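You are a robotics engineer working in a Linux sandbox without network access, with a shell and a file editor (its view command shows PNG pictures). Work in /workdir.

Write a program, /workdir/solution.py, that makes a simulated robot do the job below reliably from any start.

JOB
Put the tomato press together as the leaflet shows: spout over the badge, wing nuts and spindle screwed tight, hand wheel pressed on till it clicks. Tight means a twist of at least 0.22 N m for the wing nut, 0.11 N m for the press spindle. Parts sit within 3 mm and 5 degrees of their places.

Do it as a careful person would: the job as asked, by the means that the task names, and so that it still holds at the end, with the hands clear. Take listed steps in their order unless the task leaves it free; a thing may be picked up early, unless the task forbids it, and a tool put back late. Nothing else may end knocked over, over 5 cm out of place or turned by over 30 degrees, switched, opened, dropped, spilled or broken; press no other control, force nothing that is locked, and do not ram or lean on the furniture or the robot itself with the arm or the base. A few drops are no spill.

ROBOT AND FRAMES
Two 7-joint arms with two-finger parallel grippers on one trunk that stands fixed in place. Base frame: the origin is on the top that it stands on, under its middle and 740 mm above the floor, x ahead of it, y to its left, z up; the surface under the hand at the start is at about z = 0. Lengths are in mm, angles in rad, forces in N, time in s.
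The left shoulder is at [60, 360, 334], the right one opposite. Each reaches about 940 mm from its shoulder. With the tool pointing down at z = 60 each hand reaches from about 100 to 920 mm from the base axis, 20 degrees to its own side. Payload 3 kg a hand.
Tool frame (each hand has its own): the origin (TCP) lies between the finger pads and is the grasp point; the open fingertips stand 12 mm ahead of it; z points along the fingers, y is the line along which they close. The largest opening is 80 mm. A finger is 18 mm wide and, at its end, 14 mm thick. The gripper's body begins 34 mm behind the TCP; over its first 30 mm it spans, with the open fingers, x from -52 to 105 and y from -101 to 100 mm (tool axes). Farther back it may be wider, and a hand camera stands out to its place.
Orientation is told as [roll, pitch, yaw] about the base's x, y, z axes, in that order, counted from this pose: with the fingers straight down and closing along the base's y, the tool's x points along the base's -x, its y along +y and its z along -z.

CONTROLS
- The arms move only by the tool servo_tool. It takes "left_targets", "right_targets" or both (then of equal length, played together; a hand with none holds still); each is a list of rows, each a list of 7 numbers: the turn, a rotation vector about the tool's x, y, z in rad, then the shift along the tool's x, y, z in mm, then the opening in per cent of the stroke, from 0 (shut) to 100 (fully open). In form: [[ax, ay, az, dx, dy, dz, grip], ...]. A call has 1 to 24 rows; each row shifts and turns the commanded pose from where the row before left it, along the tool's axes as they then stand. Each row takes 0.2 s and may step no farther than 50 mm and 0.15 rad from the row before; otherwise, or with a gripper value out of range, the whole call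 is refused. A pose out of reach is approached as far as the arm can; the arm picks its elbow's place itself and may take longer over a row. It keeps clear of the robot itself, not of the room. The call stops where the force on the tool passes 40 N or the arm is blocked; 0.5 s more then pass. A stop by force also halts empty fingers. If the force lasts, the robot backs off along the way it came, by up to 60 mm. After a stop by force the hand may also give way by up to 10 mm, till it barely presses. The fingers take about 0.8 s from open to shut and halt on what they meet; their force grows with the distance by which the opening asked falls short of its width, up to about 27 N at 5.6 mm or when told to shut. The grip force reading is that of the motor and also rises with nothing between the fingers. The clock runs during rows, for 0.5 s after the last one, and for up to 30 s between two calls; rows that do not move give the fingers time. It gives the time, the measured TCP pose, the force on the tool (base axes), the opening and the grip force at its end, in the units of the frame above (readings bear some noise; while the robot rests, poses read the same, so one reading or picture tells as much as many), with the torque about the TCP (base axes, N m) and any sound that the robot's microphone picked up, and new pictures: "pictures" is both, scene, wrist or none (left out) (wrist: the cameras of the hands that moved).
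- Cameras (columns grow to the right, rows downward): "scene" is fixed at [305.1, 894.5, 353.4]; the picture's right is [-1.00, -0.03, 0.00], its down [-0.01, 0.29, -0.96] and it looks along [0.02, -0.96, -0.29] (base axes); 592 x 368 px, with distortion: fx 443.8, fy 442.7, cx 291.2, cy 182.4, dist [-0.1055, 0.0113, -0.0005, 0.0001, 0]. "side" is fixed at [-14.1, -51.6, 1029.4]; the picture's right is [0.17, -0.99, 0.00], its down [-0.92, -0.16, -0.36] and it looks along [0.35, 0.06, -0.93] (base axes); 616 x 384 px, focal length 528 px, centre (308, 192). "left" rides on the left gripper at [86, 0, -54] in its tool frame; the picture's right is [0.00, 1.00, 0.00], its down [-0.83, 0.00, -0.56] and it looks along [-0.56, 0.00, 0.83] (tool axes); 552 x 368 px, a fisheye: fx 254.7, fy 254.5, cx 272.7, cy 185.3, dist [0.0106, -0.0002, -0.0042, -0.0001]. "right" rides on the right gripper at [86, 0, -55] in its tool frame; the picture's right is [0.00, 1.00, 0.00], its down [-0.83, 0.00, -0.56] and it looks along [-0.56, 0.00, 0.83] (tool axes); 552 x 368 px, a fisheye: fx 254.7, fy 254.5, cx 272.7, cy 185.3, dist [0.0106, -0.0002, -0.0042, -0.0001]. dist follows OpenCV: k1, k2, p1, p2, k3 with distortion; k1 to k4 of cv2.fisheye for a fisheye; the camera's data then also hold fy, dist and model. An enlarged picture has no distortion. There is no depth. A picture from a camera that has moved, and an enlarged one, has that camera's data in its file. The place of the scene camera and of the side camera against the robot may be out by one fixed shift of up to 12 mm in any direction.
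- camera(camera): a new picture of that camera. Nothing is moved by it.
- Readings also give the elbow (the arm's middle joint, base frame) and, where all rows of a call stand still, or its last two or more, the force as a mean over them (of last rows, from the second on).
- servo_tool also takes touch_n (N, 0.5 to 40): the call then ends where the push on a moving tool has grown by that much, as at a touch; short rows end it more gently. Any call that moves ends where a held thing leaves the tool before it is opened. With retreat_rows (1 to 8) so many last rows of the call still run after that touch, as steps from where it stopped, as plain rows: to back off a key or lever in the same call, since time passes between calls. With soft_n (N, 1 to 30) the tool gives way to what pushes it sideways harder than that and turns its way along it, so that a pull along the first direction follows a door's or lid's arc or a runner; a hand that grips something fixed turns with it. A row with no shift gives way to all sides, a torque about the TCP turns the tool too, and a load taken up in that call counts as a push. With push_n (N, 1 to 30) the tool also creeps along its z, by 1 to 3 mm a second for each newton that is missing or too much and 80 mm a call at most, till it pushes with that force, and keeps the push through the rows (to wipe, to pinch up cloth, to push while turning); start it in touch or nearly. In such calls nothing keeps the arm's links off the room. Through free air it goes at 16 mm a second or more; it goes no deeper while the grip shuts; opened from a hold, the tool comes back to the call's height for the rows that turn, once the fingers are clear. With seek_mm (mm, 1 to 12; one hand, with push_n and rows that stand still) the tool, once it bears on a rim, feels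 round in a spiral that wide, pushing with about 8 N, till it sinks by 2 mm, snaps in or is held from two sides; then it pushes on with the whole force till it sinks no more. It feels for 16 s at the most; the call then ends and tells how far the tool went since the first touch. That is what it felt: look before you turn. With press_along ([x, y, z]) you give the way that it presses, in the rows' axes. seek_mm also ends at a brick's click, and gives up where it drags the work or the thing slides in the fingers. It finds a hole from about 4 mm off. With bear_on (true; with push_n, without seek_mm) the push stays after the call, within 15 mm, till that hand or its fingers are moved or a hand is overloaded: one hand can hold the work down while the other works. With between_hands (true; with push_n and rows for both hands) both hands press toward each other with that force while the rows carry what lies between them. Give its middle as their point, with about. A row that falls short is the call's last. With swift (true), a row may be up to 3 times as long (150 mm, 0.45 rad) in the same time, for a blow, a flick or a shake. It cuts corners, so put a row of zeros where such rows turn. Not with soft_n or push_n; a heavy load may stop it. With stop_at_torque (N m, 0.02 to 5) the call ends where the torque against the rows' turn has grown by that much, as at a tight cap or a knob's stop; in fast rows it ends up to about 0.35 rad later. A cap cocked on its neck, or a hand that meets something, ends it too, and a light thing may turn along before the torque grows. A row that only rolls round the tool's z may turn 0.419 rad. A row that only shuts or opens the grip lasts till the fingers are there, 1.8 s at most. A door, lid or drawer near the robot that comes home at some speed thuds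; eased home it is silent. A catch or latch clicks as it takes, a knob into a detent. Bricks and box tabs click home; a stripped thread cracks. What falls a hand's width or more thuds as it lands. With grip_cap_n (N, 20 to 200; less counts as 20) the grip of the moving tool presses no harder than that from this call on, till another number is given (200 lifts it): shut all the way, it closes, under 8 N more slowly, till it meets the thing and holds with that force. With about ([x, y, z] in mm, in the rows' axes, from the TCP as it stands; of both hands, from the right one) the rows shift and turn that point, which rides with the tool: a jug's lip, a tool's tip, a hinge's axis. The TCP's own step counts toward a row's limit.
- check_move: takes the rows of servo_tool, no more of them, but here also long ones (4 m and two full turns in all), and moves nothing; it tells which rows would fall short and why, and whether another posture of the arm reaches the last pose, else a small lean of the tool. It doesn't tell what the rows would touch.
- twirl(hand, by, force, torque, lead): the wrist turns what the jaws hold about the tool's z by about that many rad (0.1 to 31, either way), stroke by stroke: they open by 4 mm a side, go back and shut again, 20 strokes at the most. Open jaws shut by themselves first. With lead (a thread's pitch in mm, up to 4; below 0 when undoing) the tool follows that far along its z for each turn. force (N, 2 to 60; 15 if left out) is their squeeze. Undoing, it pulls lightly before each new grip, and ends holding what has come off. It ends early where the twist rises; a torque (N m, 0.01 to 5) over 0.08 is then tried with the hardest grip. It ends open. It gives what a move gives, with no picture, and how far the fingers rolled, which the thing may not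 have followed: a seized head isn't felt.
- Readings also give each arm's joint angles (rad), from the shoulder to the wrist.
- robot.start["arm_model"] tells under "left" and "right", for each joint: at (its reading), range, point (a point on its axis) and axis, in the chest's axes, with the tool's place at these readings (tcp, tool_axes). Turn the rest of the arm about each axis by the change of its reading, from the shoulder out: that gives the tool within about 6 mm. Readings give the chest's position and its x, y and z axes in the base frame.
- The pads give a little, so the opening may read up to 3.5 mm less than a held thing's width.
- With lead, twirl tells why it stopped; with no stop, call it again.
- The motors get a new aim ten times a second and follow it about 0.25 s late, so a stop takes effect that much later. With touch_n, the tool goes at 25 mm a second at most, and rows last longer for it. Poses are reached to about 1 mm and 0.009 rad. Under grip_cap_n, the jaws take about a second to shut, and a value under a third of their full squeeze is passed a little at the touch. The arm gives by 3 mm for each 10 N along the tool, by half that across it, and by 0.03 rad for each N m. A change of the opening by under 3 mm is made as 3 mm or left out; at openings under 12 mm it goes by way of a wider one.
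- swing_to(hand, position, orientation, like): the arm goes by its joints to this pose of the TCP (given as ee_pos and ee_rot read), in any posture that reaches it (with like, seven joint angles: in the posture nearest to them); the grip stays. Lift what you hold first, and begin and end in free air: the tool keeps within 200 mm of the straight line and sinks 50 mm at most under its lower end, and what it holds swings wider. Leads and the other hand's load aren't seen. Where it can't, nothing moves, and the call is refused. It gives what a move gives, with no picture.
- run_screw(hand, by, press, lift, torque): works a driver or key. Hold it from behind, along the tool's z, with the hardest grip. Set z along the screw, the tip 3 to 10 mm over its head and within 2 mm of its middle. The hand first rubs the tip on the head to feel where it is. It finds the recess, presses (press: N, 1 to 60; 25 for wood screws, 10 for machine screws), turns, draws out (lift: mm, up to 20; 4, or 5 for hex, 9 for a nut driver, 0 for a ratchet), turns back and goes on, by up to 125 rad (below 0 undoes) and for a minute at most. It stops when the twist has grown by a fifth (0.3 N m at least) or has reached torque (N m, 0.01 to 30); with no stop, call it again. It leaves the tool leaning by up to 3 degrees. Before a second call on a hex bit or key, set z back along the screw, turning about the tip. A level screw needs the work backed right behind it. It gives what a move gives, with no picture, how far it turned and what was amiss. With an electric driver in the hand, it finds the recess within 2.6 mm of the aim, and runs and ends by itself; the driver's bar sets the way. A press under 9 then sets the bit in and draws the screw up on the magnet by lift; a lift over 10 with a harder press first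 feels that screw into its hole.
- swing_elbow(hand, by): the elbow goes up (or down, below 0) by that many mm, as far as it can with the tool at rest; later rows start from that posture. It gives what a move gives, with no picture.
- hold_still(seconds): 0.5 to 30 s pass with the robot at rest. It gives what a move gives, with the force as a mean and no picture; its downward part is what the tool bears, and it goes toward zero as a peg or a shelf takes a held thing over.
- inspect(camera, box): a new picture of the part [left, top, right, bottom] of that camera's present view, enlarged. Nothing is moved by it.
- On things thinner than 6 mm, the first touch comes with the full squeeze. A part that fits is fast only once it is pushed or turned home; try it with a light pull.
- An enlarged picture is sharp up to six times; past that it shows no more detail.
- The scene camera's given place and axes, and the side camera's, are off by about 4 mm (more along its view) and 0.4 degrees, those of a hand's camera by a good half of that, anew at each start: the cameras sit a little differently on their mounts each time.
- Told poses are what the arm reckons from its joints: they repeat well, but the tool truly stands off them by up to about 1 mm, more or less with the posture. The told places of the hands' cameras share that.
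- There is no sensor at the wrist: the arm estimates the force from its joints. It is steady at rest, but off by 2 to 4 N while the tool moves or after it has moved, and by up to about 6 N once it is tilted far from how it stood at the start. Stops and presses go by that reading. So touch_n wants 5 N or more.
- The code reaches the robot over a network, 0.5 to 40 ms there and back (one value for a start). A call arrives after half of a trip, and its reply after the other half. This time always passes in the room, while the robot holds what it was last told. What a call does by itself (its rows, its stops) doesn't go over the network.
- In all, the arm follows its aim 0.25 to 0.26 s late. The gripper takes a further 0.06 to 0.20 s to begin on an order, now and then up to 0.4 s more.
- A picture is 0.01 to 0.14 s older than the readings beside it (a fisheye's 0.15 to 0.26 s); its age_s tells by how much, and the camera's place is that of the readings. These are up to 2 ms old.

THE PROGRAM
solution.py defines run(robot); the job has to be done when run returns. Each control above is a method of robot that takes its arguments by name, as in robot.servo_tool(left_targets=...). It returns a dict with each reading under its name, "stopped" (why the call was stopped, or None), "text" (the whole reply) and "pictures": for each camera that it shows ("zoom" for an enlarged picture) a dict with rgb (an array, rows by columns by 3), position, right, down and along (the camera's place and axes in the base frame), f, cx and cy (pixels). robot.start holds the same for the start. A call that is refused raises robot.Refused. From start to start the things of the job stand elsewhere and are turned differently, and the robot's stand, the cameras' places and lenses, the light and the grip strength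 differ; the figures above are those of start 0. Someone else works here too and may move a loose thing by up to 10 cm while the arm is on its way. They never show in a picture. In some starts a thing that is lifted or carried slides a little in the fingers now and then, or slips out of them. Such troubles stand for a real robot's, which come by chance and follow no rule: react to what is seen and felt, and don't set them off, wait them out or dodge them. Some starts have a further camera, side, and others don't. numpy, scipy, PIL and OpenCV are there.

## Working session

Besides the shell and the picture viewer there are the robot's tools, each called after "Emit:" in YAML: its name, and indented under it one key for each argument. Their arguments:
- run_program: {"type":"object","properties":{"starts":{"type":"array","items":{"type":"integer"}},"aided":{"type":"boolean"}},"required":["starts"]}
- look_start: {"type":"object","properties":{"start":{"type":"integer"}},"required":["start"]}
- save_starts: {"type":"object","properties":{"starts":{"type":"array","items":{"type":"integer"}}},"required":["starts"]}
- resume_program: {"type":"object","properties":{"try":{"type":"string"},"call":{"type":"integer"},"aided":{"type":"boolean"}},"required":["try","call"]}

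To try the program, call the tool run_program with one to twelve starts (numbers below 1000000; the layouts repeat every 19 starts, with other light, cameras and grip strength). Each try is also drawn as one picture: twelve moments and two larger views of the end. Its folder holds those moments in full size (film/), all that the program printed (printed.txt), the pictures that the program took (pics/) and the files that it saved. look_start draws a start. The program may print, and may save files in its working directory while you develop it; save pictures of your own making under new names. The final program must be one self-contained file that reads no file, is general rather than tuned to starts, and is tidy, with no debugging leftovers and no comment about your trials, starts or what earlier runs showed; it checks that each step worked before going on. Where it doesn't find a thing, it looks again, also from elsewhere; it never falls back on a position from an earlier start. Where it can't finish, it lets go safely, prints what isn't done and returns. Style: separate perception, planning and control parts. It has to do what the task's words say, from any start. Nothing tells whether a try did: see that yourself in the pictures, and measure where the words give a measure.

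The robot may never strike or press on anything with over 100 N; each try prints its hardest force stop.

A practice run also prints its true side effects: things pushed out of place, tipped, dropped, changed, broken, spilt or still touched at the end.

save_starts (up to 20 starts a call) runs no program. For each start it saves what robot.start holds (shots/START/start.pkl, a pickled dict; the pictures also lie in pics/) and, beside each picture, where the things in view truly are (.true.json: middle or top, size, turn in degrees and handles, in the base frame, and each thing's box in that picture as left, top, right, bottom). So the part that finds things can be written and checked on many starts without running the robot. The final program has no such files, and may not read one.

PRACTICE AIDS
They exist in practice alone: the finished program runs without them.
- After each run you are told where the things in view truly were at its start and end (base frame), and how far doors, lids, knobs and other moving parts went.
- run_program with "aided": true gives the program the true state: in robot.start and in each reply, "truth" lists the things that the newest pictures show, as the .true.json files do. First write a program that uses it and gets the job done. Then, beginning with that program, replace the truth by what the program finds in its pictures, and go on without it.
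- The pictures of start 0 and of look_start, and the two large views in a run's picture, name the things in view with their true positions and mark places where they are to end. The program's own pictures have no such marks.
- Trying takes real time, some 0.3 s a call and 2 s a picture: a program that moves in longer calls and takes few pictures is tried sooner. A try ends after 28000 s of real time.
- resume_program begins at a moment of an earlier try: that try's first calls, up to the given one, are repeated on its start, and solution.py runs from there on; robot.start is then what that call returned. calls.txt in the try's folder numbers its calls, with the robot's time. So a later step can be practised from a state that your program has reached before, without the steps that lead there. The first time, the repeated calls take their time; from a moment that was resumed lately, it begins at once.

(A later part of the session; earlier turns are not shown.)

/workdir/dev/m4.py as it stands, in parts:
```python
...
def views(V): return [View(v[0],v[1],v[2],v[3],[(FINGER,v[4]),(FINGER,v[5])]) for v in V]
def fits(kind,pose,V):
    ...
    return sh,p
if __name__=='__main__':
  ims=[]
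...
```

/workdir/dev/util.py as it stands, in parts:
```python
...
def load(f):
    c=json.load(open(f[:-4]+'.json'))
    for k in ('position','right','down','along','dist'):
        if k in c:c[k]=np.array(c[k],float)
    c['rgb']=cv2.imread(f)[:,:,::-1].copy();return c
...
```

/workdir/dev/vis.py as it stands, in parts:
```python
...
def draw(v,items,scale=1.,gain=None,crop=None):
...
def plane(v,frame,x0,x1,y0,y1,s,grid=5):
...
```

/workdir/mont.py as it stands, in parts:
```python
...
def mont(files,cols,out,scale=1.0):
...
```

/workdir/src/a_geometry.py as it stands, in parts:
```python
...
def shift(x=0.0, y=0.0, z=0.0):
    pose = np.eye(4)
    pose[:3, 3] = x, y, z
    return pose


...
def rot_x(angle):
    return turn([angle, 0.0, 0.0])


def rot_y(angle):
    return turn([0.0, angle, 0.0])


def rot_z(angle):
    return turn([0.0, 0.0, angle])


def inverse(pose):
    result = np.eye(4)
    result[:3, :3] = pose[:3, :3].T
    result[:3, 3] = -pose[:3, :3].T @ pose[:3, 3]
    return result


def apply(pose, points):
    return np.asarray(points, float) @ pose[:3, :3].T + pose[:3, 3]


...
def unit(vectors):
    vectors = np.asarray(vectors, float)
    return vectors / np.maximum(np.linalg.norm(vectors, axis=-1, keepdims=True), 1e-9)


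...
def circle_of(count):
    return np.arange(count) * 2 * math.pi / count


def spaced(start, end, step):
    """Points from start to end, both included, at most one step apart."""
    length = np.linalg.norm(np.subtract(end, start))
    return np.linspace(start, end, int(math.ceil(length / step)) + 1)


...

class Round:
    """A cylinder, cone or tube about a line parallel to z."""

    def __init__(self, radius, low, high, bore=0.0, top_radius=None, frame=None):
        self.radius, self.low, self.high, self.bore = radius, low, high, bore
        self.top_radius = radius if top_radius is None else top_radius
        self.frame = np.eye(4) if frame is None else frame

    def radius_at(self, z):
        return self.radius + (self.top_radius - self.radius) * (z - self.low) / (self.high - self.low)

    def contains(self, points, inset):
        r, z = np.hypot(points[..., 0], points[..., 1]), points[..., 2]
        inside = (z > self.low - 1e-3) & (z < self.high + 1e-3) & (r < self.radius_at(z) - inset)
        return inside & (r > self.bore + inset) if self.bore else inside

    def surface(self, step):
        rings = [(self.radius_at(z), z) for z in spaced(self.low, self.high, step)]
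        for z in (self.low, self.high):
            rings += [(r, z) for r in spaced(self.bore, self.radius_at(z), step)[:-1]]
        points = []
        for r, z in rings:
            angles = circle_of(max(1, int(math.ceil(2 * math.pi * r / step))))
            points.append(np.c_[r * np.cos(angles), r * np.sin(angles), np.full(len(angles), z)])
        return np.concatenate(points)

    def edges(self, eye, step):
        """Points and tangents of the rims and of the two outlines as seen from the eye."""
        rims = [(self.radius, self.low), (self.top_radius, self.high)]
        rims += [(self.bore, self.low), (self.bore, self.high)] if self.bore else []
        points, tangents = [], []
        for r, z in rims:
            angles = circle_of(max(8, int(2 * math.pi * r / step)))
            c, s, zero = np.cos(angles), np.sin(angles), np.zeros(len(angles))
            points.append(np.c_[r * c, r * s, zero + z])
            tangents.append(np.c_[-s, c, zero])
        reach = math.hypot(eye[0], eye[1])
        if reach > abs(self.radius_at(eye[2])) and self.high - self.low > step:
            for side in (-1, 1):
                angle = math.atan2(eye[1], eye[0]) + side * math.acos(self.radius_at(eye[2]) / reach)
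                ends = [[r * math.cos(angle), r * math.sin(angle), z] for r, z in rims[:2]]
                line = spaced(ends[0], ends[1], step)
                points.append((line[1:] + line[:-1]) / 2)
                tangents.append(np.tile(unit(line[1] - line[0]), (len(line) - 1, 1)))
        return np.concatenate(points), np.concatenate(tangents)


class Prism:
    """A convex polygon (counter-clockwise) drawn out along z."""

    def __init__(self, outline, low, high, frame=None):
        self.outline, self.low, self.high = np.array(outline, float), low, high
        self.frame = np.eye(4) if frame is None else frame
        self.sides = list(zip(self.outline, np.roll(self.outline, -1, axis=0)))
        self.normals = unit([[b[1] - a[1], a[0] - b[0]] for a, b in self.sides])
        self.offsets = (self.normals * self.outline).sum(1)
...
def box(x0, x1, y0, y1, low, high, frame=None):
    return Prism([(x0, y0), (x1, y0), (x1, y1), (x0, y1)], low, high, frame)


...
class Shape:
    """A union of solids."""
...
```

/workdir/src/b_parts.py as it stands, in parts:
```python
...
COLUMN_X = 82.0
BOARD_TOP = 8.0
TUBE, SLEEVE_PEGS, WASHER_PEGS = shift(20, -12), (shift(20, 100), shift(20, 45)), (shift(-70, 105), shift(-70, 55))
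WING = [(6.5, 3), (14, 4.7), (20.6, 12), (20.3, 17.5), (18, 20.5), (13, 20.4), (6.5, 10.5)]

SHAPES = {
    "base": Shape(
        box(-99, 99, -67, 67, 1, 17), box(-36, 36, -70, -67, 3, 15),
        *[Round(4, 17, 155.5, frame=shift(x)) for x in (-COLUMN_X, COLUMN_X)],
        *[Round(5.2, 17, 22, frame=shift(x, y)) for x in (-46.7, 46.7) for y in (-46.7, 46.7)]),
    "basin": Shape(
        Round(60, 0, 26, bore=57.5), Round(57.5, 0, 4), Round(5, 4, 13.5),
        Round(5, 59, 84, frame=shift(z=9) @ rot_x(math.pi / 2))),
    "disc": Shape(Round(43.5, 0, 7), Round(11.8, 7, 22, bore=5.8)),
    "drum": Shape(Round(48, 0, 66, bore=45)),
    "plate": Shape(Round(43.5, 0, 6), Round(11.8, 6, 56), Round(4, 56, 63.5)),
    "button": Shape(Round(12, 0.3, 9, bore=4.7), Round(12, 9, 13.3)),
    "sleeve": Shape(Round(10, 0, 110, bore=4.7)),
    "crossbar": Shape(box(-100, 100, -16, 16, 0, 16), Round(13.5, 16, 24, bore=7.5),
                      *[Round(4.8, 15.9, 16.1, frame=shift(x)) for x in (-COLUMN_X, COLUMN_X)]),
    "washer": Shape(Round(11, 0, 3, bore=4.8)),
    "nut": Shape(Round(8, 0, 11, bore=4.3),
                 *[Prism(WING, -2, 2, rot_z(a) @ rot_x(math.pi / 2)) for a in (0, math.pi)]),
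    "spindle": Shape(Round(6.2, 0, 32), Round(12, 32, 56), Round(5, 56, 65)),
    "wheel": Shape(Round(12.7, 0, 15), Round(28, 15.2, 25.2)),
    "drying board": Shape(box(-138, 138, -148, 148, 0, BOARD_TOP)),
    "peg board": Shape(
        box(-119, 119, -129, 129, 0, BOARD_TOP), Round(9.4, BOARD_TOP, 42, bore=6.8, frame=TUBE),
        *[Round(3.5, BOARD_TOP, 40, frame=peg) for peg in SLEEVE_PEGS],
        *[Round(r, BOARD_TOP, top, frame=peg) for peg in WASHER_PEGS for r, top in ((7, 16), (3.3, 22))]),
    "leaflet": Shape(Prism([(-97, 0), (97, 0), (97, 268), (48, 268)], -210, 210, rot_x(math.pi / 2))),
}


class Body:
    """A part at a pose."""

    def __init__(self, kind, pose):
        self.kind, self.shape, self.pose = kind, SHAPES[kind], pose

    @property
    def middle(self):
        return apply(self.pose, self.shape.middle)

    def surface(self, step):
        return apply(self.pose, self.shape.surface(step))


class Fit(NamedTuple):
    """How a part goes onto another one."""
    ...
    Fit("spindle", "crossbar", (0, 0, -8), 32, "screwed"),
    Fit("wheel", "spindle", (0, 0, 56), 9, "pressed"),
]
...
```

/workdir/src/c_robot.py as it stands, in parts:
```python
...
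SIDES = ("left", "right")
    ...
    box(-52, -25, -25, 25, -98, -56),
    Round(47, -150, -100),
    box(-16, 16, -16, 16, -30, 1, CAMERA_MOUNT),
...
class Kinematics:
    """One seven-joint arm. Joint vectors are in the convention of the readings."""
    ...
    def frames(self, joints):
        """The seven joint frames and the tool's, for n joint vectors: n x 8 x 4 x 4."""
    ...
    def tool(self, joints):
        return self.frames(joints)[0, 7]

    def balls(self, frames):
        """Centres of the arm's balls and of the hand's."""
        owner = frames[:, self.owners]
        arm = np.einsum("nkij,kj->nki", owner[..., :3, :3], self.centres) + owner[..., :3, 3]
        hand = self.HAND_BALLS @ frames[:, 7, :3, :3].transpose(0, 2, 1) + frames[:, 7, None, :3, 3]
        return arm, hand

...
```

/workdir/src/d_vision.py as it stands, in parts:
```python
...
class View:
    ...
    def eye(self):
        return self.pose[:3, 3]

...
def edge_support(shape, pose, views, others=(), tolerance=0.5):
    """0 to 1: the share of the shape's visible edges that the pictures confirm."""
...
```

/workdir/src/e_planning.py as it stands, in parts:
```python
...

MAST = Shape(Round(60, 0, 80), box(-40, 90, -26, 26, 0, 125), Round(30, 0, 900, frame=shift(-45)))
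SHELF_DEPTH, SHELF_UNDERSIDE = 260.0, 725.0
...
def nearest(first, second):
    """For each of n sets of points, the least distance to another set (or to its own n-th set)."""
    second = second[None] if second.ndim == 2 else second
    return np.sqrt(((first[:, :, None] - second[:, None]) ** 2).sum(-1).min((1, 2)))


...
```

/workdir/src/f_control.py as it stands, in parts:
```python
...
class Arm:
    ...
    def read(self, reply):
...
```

View /workdir/v/b.png

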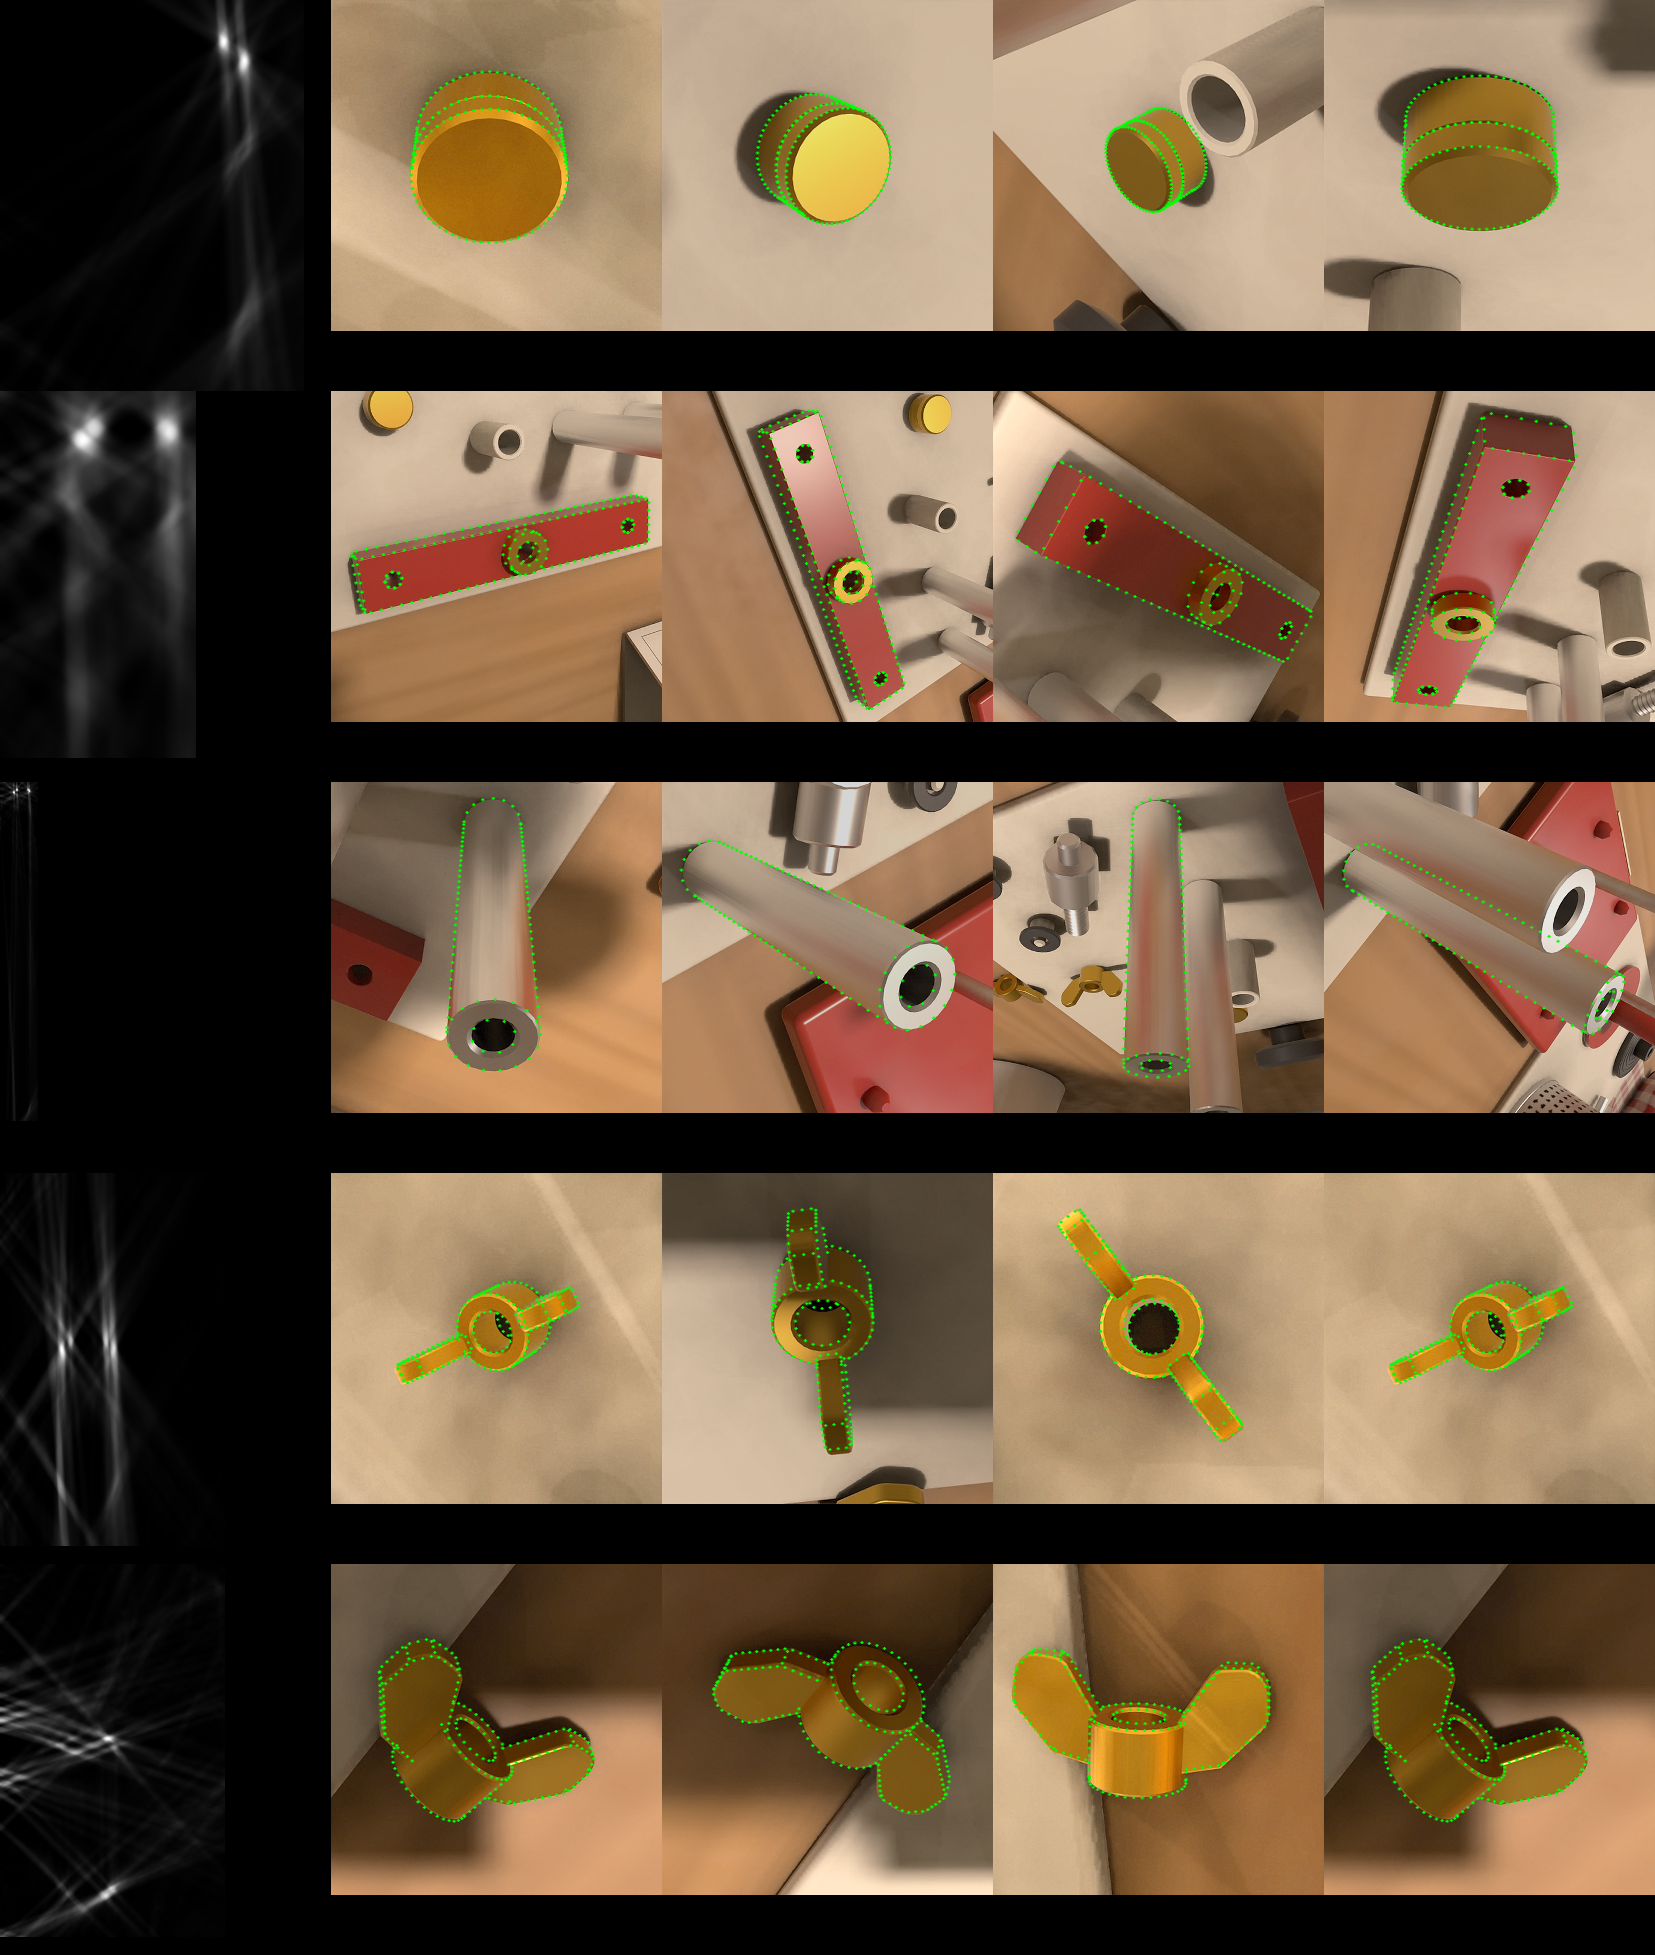

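View /workdir/v/a.png

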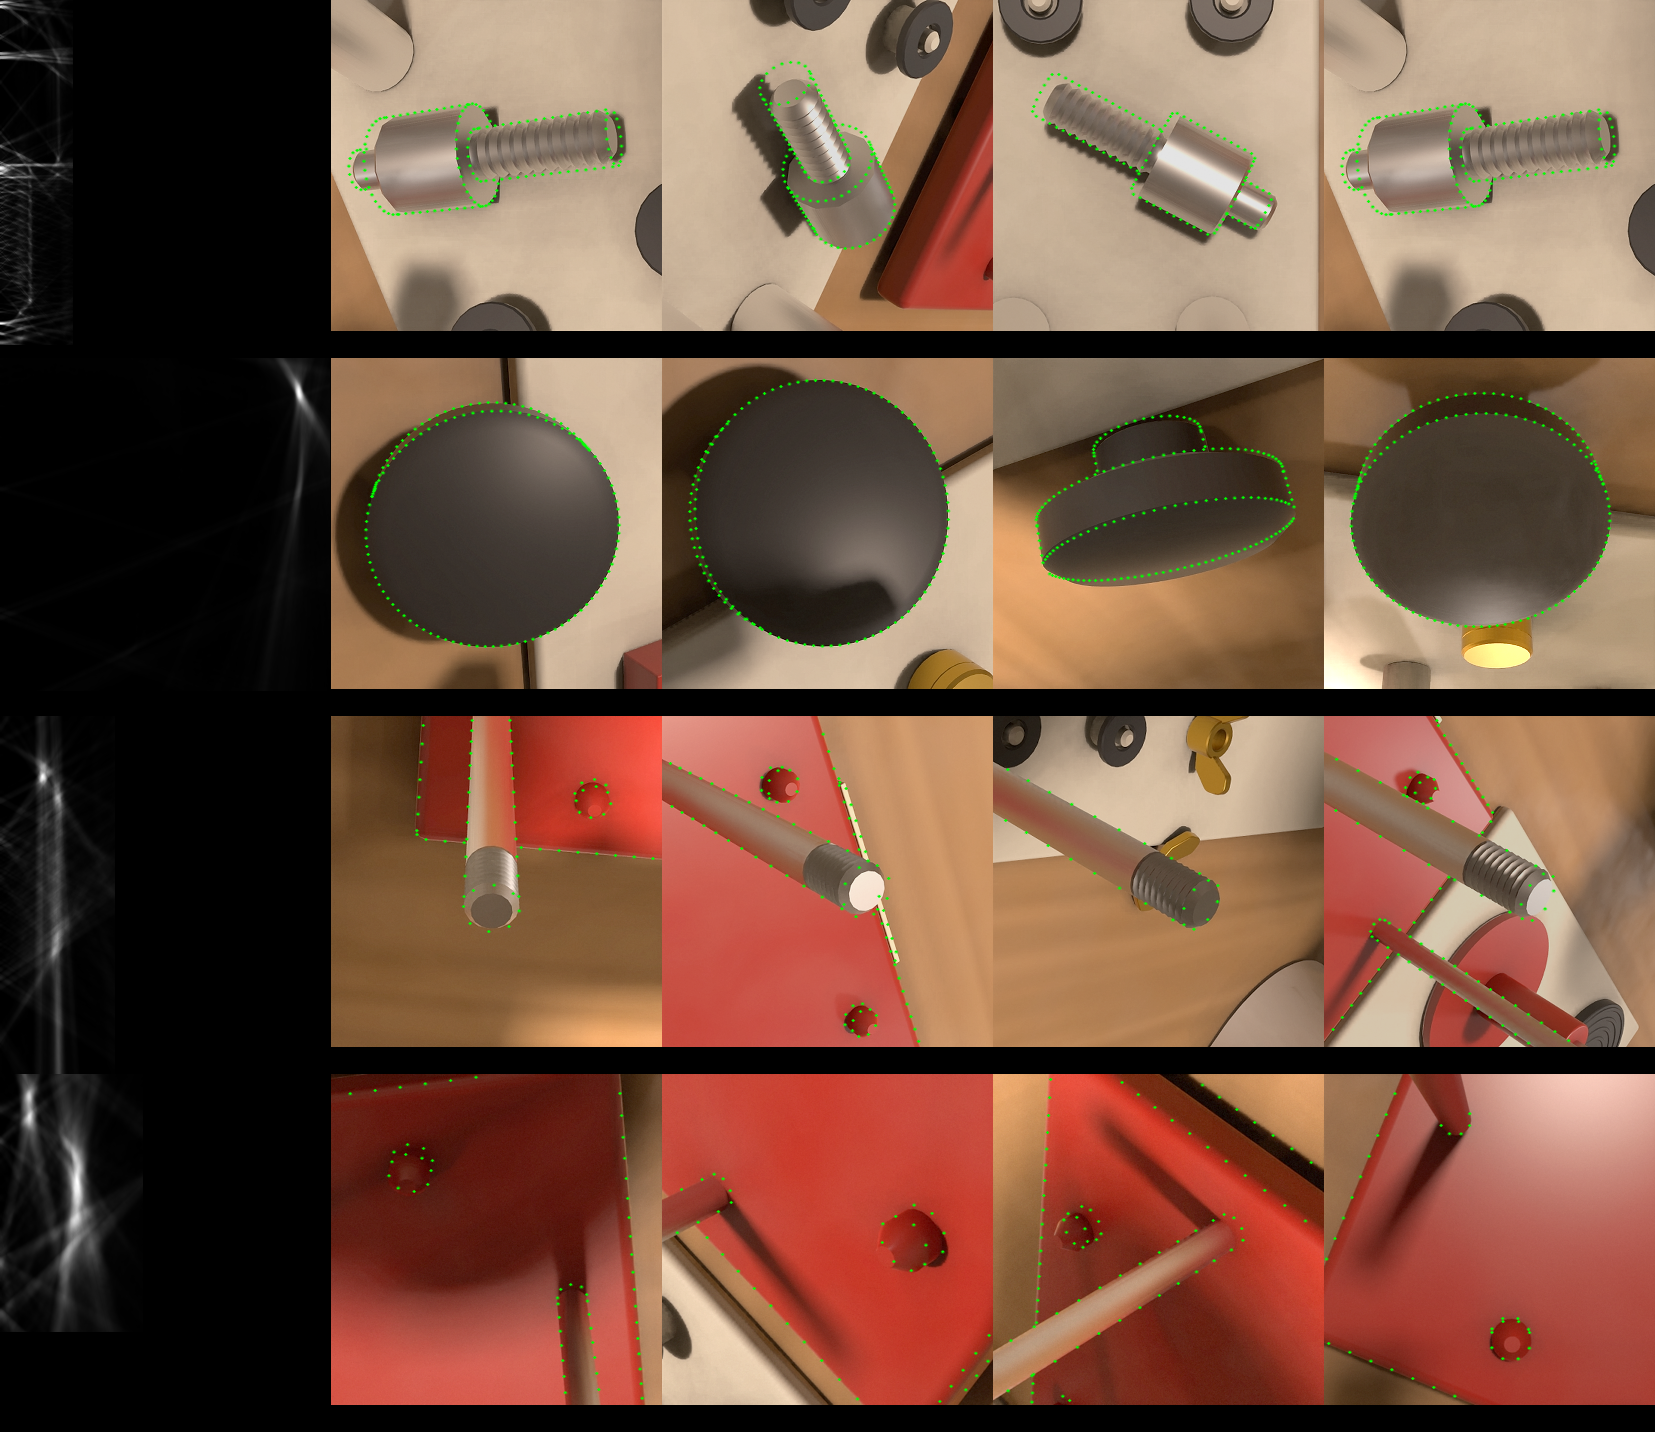

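```bash
cd /workdir && python3 - <<'EOF'
s=open('src/a_geometry.py').read()
a=s.index('class Round:');b=s.index('class Prism:')
new='''class Round:
    """A solid of revolution about z. Its outer and inner profiles list (radius, height), going up."""

    def __init__(self, outer, inner=(), frame=None):
        self.outer, self.inner = np.array(outer, float), np.array(inner, float).reshape(-1, 2)
        self.frame = np.eye(4) if frame is None else frame

    def contains(self, points, inset):
        r, z = np.hypot(points[..., 0], points[..., 1]), points[..., 2]
        inside = r < np.interp(z, self.outer[:, 1], self.outer[:, 0], left=-np.inf, right=-np.inf) - inset
        if len(self.inner):
            inside &= r > np.interp(z, self.inner[:, 1], self.inner[:, 0], left=-np.inf, right=-np.inf) + inset
        return inside

    def surface(self, step):
        low, high = self.outer[[0, -1], 1]
        ends = [(np.interp(z, self.inner[:, 1], self.inner[:, 0], left=0, right=0) if len(self.inner) else 0, z)
                for z in (low, high)]
        profile = [ends[0], *self.outer, ends[1]]
        points = []
        for r, z in np.concatenate([spaced(a, b, step)[:-1] for a, b in zip(profile, profile[1:])] + [ends[1:]]):
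            angles = circle_of(max(1, int(math.ceil(2 * math.pi * r / step))))
            points.append(np.c_[r * np.cos(angles), r * np.sin(angles), np.full(len(angles), z)])
        return np.concatenate(points)

    def edges(self, eye, step):
        """Points and tangents of the rims and of the outlines as seen from the eye."""
        points, tangents = [], []
        for r, z in np.r_[self.outer, self.inner]:
            angles = circle_of(max(8, int(2 * math.pi * r / step)))
            c, s, zero = np.cos(angles), np.sin(angles), np.zeros(len(angles))
            points.append(np.c_[r * c, r * s, zero + z])
            tangents.append(np.c_[-s, c, zero])
        reach = math.hypot(eye[0], eye[1])
        for (r0, z0), (r1, z1) in zip(self.outer, self.outer[1:]):
            level_radius = r0 + (r1 - r0) * (eye[2] - z0) / max(z1 - z0, 1e-6)
            for side in (-1, 1) if reach > abs(level_radius) and z1 - z0 > step else ():
                angle = math.atan2(eye[1], eye[0]) + side * math.acos(level_radius / reach)
                line = spaced(*[[r * math.cos(angle), r * math.sin(angle), z] for r, z in ((r0, z0), (r1, z1))], step)
                points.append((line[1:] + line[:-1]) / 2)
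                tangents.append(np.tile(unit(line[1] - line[0]), (len(line) - 1, 1)))
        return np.concatenate(points), np.concatenate(tangents)


def cylinder(radius, low, high, bore=0.0, frame=None):
    return Round([(radius, low), (radius, high)], [(bore, low), (bore, high)] if bore else (), frame)


'''
s=s[:a]+new+s[b:]
open('src/a_geometry.py','w').write(s)
s=open('src/b_parts.py').read()
a=s.index('SHAPES = {');b=s.index('class Body:')
new='''SHAPES = {
    "base": Shape(
        box(-99, 99, -67, 67, 1, 17), box(-36, 36, -70, -67, 3, 15),
        *[Round([(3.85, 17), (4, 153.6), (2.9, 156)], frame=shift(x)) for x in (-COLUMN_X, COLUMN_X)],
        *[Round([(5.3, 18), (5.3, 22), (2, 28)], frame=shift(x, y)) for x in (-46.7, 46.7) for y in (-46.7, 46.7)]),
    "basin": Shape(
        Round([(60, 0), (60, 26)], [(50, 4), (57.6, 26)]), Round([(5, 4), (5, 12.7), (3.7, 14)]),
        cylinder(5, 59, 84, frame=shift(z=9) @ rot_x(math.pi / 2))),
    "disc": Shape(
        Round([(43.5, 0.3), (43.5, 7), (11.8, 7), (11.8, 22)], [(6, 0), (6, 22)]),
        *[cylinder(r + 1, 7.9, 8, bore=r - 1) for r in (19.1, 26.1, 33.1, 40.2)]),
    "drum": Shape(cylinder(48, 0, 66, bore=45.3)),
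    "plate": Shape(Round([(43.5, 0), (43.5, 6), (11.9, 6), (11.9, 56), (4, 56), (4, 62.8), (2.8, 64)])),
    "button": Shape(Round([(12, 0.2), (12, 8.8), (12, 13), (11, 14)], [(5.3, 0), (4.7, 0.8), (4.7, 9)])),
    "sleeve": Shape(Round([(10, 0), (10, 110)], [(5.6, 0), (4.5, 1), (4.5, 109), (5.6, 110)])),
    "crossbar": Shape(box(-100, 100, -16, 16, 0, 16), Round([(13.9, 16), (13.9, 24)], [(6.6, 16), (6.6, 23), (7.6, 24)]),
                      *[Round([(4.8, 16)], frame=shift(x)) for x in (-COLUMN_X, COLUMN_X)]),
    "washer": Shape(cylinder(10.9, 0, 3, bore=5)),
    "nut": Shape(Round([(8, 0.3), (8, 10.8)], [(5.2, 0), (4.3, 0.9), (4.3, 10.1), (5.2, 11)]),
                 *[Prism(WING, -2, 2, rot_z(a) @ rot_x(math.pi / 2)) for a in (0, math.pi)]),
    "spindle": Shape(Round([(4.2, 0), (6.1, 2), (6.1, 32), (11.9, 32), (11.9, 54), (10, 56), (5, 56), (5, 63), (4.2, 64)])),
    "wheel": Shape(Round([(12.7, 0), (12.7, 15.2), (28, 15.2), (28, 25.1)], [(5.2, 0), (5.2, 10)])),
    "drying board": Shape(box(-138, 138, -148, 148, 0, BOARD_TOP)),
    "peg board": Shape(
        box(-119, 119, -129, 129, 0, BOARD_TOP), cylinder(9.4, BOARD_TOP, 42, bore=6.8, frame=TUBE),
        *[cylinder(3.5, BOARD_TOP, 40, frame=peg) for peg in SLEEVE_PEGS],
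        *[Round([(7, BOARD_TOP), (7, 16), (3.1, 16), (3.1, 20)], frame=peg) for peg in WASHER_PEGS]),
    "leaflet": Shape(Prism([(-97, 0), (97, 0), (97, 268), (48, 268)], -210, 210, rot_x(math.pi / 2))),
}


'''
s=s[:a]+new+s[b:]
open('src/b_parts.py','w').write(s)
s=open('src/c_robot.py').read().replace('Round(47, -150, -100)','cylinder(47, -150, -100)');open('src/c_robot.py','w').write(s)
s=open('src/e_planning.py').read().replace('Round(60, 0, 80)','cylinder(60, 0, 80)').replace('Round(30, 0, 900,','cylinder(30, 0, 900,');open('src/e_planning.py','w').write(s)
EOF
cat > dev/m5.py <<'EOF'
exec(open('/workdir/dev/m4.py').read().split("if __name__")[0])
ims=[]
for kind,pose,V in D:
    if kind not in sys.argv[1:]: continue
    V=views(V);sh,p=fits(kind,pose,V)
    print(kind,apply(p,sh.middle),round(edge_support(sh,p,V,tolerance=.2),2),[np.linalg.norm(v.off).round(1) for v in V])
    if kind=='spindle':
        v=V[0] if len(sys.argv)>9 else max(V,key=lambda v:-abs(unit(v.eye-apply(p,sh.middle))@p[:3,2]))
        e=apply(inverse(p),v.eye);f=p@rot_z(math.atan2(e[1],e[0]))@rot_y(math.pi/2)@rot_z(math.pi)
        ims.append(plane(v,f,-4,69,-15,15,.09))
    ims+=[draw(v,[(sh,p)],.75) for v in V[:2]]
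mont.mont(ims,3,'v/a.png')
EOF
python3 dev/m5.py spindle basin; grep -n "STOP\|stopped\|swing" runs/005_start0/calls.txt | tail -5; tail -3 runs/005_start0/calls.txt | cut -c1-200
```

```text
basin [401.254 410.865  20.4  ] 0.64 [np.float64(0.8), np.float64(0.7), np.float64(2.0), np.float64(1.6), np.float64(2.1)]
spindle [ 310.697 -113.747   19.702] 0.47 [np.float64(0.7), np.float64(1.5), np.float64(0.4)]
1:1 1.6 s swing_to
1 1.6 s swing_to
```

View /workdir/v/a.png

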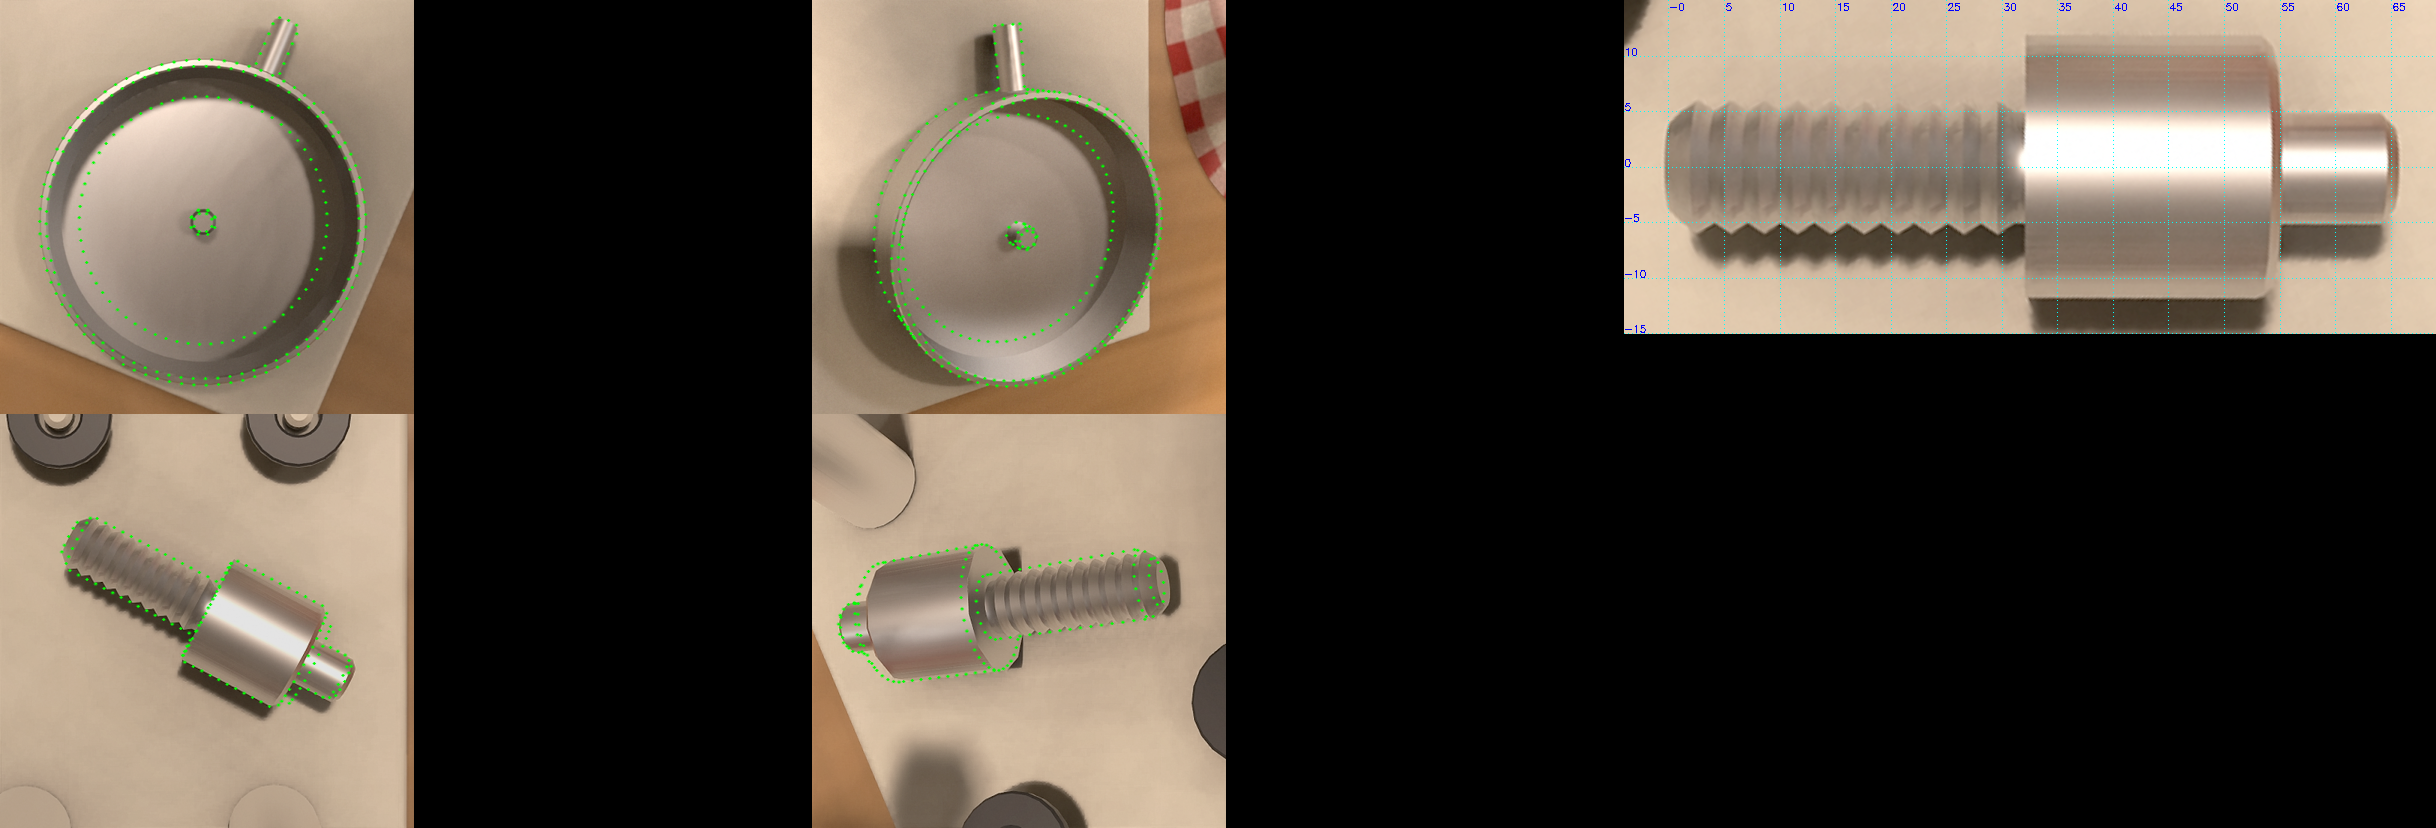

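```bash
cd /workdir && python3 - <<'EOF'
s=open('src/b_parts.py').read()
s=s.replace("Round([(60, 0), (60, 26)], [(50, 4), (57.6, 26)])","Round([(60, 0), (60, 26)], [(57.5, 4), (57.5, 26)])")
s=s.replace("Round([(4.2, 0), (6.1, 2), (6.1, 32), (11.9, 32), (11.9, 54), (10, 56), (5, 56), (5, 63), (4.2, 64)])","Round([(3.8, 0), (6, 2.4), (6, 32), (11.8, 32), (11.8, 53.6), (5, 54), (5, 64), (4.2, 65)])")
s=s.replace('Fit("wheel", "spindle", (0, 0, 56), 9, "pressed")','Fit("wheel", "spindle", (0, 0, 54), 11, "pressed")')
open('src/b_parts.py','w').write(s)
EOF
python3 dev/m5.py spindle basin button sleeve nut disc drum plate washer wheel crossbar; grep -h "refused\|swing off" runs/*/log.txt | cut -c1-330; cat dev/y3.py; python3 -c "
import pickle;s=pickle.load(open('shots/0/start.pkl','rb'));print(s.keys());print(s['arm_model']['right']['range'],s['arm_model']['left']['range'])
import json;print(json.load(open('shots/2/pics/000_side.true.json')) if 0 else '')"; ls shots/2/pics; python3 -c "
import json,glob;d=json.load(open(glob.glob('/workdir/shots/2/pics/*side*true*')[0]));print(type(d));print([t for t in (d if isinstance(d,list) else d['things']) if t['name'] in('wing nut','hand wheel')])"
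```

```text
basin [400.37  410.991  21.205] 0.71 [np.float64(1.6), np.float64(1.7), np.float64(1.5), np.float64(2.1), np.float64(1.3)]
disc [256.518 415.494  18.313] 0.72 [np.float64(0.8), np.float64(1.0), np.float64(1.6)]
drum [406.463 245.528  40.518] 0.68 [np.float64(1.6), np.float64(0.9), np.float64(2.4), np.float64(1.8), np.float64(1.5)]
plate [269.039 260.483  40.077] 0.77 [np.float64(1.0), np.float64(0.5), np.float64(1.4)]
button [ 335.534 -268.487   13.772] 0.86 [np.float64(2.8), np.float64(0.2), np.float64(0.5), np.float64(2.5), np.float64(0.9)]
crossbar [ 429.775 -200.142   21.515] 0.83 [np.float64(1.6), np.float64(0.9), np.float64(0.9), np.float64(0.8), np.float64(2.0)]
sleeve [ 359.524 -100.017   62.823] 0.74 [np.float64(0.9), np.float64(0.4), np.float64(0.4), np.float64(2.3), np.float64(0.5)]
washer [268.784 -95.478  17.577] 0.73 [np.float64(0.9), np.float64(1.1), np.float64(1.5)]
nut [ 268.623 -201.522   15.762] 0.75 [np.float64(0.5), np.float64(2.2), np.float64(0.4)]
nut [ 207.692 -200.548    6.176] 0.67 [np.float64(1.0), np.float64(1.0), np.float64(1.5)]
spindle [ 311.03  -113.214   19.599] 0.51 [np.float64(0.4), np.float64(0.6), np.float64(0.2)]
wheel [ 359.091 -344.459   15.244] 0.76 [np.float64(1.2), np.float64(0.2), np.float64(0.8), np.float64(1.6), np.float64(1.9)]
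[21] swing off left [ 0.29 -0.01  0.34  2.23  0.72  0.62 -0.50] [ 0.33  0.00 -0.33  0.00  0.00 -0.01 -0.01] [ 0.26  0.36 -0.76]
[361] refused right [-0.70 -0.04  0.95  2.66 -0.88  0.55 -1.79] [-0.91  0.45  1.36  2.90 -1.27  0.46 -2.26] it found no way there; nothing moved
[43] refused left [ 0.34 -0.32 -1.00  2.90  1.23  0.31 -0.87] [ 0.75 -0.73 -1.66  2.98  2.16 -0.21 -1.70] it found no way there; nothing moved
[88] refused left [-0.33 -0.52  0.76  2.91 -2.05 -0.41 -0.34] [-0.24 -0.84  1.27  2.91 -2.11 -0.42 -0.53] it found no way there; nothing moved
[91] refused left [-0.12 -1.11  1.35  2.88 -2.18 -0.34 -0.69] [-0.14 -1.15  1.77  2.92 -2.17 -0.43 -0.72] it found no way there; nothing moved
[189] refused right [-0.59 -0.21  1.66  2.99  1.76  0.34 -1.46] [-0.94  0.39  1.58  2.98  2.18 -0.02 -3.38] it found no way there; nothing moved
[224] swing off right [ 1.54  0.68 -1.48  2.81  1.37  1.11 -2.96] [ 0.00 -0.05 -0.00  0.00 -0.02 -0.05  0.01] [-0.49  0.39 -0.06]
[254] refused left [ 0.99  0.33  0.33  2.17 -0.73  1.48 -0.78] [ 1.19  0.72  0.24  1.91 -0.85  1.61 -0.30] it found no way there; nothing moved
def run(robot):
    robot=Counted(robot)
    sc=truth_scene(robot.start['truth']);rig=Rig(robot,sc);out=[]
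    for a in rig.arms.values():
        a.move(placed(a.pose,[430,a.pose[1,3],370]));a.calibrate()
    done=set()
    items=[(b.kind,b.pose,b.surface(9.0)) for b in sc.loose]+[('column',sc.built[0].pose,apply(sc.built[0].pose,[[82,0,156],[82,0,130]])),('stud',sc.built[0].pose,apply(sc.built[0].pose,[[46.7,46.7,22],[82,0,18]]))]
    for kind,pose,pts in items:
        if kind in done and kind!='nut': continue
        done.add(kind);P=pts.mean(0)
        a=rig.take_turn('left' if P[1]>0 else 'right');V=[]
        d=max(135,1.7*np.ptp(pts,axis=0).max())
        for yaw,tilt in ((0,.05),(.5,.55),(2.6,.6),(-1.6,.95),(1.4,1.0)):
            sp=rig.space(a)
            poses=[shift(*P)@rot_z(yaw+dy)@rot_y(-tilt)@rot_y(math.pi)@rot_z(math.pi/2)@shift(z=-d*k)@rot_z(r)@inverse(CAMERA_MOUNT) for k in (1,1.3,1.7) for dy in (0,.4,-.4) for r in circle_of(6)]
            Q,c=sp.best_postures(poses,a.joints);c+=np.repeat([0,2,4],18)
            ok=np.isfinite(c);ok[ok]=sp.travel_free(Q[ok],a.points());c[~ok]=np.inf
            if not ok.any(): continue
            try: rig.travel(a,Q[np.argmin(c)])
            except Trouble as e: note(e);continue
            a.rest();v=a.photo(pts,6 if len(pts)>2 else 14);V.append((v.rgb,v.pose,v.focal,v.centre,v.blockers[0][1],v.blockers[1][1]))
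        out.append((kind,pose,V))
    _pk.dump(out,open('views.pkl','wb'))
dict_keys(['stopped', 'text', 't', 'left_ee_pos', 'left_ee_rot', 'left_ft_force', 'left_torque', 'left_finger_gap', 'left_finger_force', 'left_joint angles', 'left_elbow', 'right_ee_pos', 'right_ee_rot', 'right_ft_force', 'right_torque', 'right_finger_gap', 'right_finger_force', 'right_joint angles', 'right_elbow', 'chest position', 'chest axes', 'pictures', 'arm_model'])
[[-2.86234, 2.86234], [-1.72788, 1.72788], [-2.86234, 2.86234], [0.10472, 3.03687], [-2.86234, 2.86234], [-0.57596, 3.12414], [-3.64774, 2.07694]] [[-2.86234, 2.86234], [-1.72788, 1.72788], [-2.86234, 2.86234], [0.10472, 3.03687], [-2.86234, 2.86234], [-0.57596, 3.12414], [-3.64774, 2.07694]]

000_left.json
000_left.png
000_left.true.json
000_right.json
000_right.png
000_right.true.json
000_scene.json
000_scene.png
000_scene.true.json
000_side.json
000_side.png
000_side.true.json
<class 'dict'>
[{'name': 'wing nut', 'centre': [346.0, -298.0, 16.0], 'size': [42.0, 16.0, 21.0], 'yaw': 167.0, 'tilt': 90, 'foot_top_z': [2.0, 29.0], 'box': [421, 134, 430, 150]}, {'name': 'wing nut', 'centre': [217.0, -311.0, 10.0], 'size': [42.0, 16.0, 21.0], 'yaw': 79.0, 'tilt': 80, 'foot_top_z': [-1.0, 20.0], 'box': [431, 190, 449, 199]}, {'name': 'hand wheel', 'centre': [368.0, -396.0, 18.0], 'size': [56.0, 56.0, 27.0], 'yaw': 77.0, 'tilt': 42, 'foot_top_z': [-17.0, 52.0], 'box': [456, 115, 475, 137]}]
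```

```bash
cd /workdir && cat > /tmp/r.py <<'EOF'
exec(open('/workdir/dev/vis.py').read())
import re
st=pickle.load(open('shots/8/start.pkl','rb'))
K={s:Kinematics(s,st) for s in SIDES}
for f in glob.glob('runs/*/log.txt'):
  for l in open(f):
    if 'refused' in l:
        side=l.split()[2];qs=[np.array(x.split(),float) for x in re.findall(r'\[([^\]]*)\]',l)[1:3]]
        for q in qs:
            k=K[side];b,h=k.balls(k.frames(q))
            ped=lambda p:np.where(p[0,:,2]<440,np.linalg.norm(p[0,:,:2]-k.shoulder[:2],axis=-1),999).min()
            print(f[5:8],side,q,k.tool(q)[:3,3].round(),k.tool(q)[:3,2].round(2),'hand-arm %.0f wrist-sh %.0f ped hand %.0f wrist %.0f'%(nearest(h,b[:,:10])[0],nearest(b[:,-6:],b[:,:3])[0],ped(h),ped(b[:,9:])))
        print()
EOF
python3 /tmp/r.py
```

```text
017 right [-0.7  -0.04  0.95  2.66 -0.88  0.55 -1.79] [ 477. -286.  152.] [ 0.22 -0.39 -0.89] hand-arm 329 wrist-sh 215 ped hand 370 wrist 265
017 right [-0.91  0.45  1.36  2.9  -1.27  0.46 -2.26] [ 267. -145.   70.] [-0. -0. -1.] hand-arm 278 wrist-sh 119 ped hand 299 wrist 184

018 left [ 0.34 -0.32 -1.    2.9   1.23  0.31 -0.87] [364. 544. 142.] [ 0.54 -0.24 -0.8 ] hand-arm 256 wrist-sh 206 ped hand 257 wrist 257
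018 left [ 0.75 -0.73 -1.66  2.98  2.16 -0.21 -1.7 ] [230. 440.  71.] [ 0.4  -0.34 -0.85] hand-arm 197 wrist-sh 134 ped hand 124 wrist 170

018 left [-0.33 -0.52  0.76  2.91 -2.05 -0.41 -0.34] [284. 170. 182.] [ 0.35 -0.17 -0.92] hand-arm 169 wrist-sh 158 ped hand 199 wrist 167
018 left [-0.24 -0.84  1.27  2.91 -2.11 -0.42 -0.53] [218. 155. 140.] [ 0.49  0.01 -0.87] hand-arm 165 wrist-sh 134 ped hand 202 wrist 175

018 left [-0.12 -1.11  1.35  2.88 -2.18 -0.34 -0.69] [249. 139. 172.] [ 0.76 -0.03 -0.65] hand-arm 184 wrist-sh 143 ped hand 232 wrist 182
018 left [-0.14 -1.15  1.77  2.92 -2.17 -0.43 -0.72] [201. 220.  92.] [ 0.7   0.2  -0.69] hand-arm 174 wrist-sh 123 ped hand 168 wrist 173

018 right [-0.59 -0.21  1.66  2.99  1.76  0.34 -1.46] [ 241. -176.   65.] [-0.02  0.23 -0.97] hand-arm 231 wrist-sh 166 ped hand 164 wrist 221
018 right [-0.94  0.39  1.58  2.98  2.18 -0.02 -3.38] [ 209. -213.   65.] [-0.09  0.38 -0.92] hand-arm 174 wrist-sh 135 ped hand 125 wrist 181

018 left [ 0.99  0.33  0.33  2.17 -0.73  1.48 -0.78] [283. -19. 168.] [ 0.44  0.67 -0.59] hand-arm 332 wrist-sh 349 ped hand 401 wrist 409
018 left [ 1.19  0.72  0.24  1.91 -0.85  1.61 -0.3 ] [265. -60.  70.] [ 0.56  0.72 -0.41] hand-arm 305 wrist-sh 390 ped hand 437 wrist 422
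```

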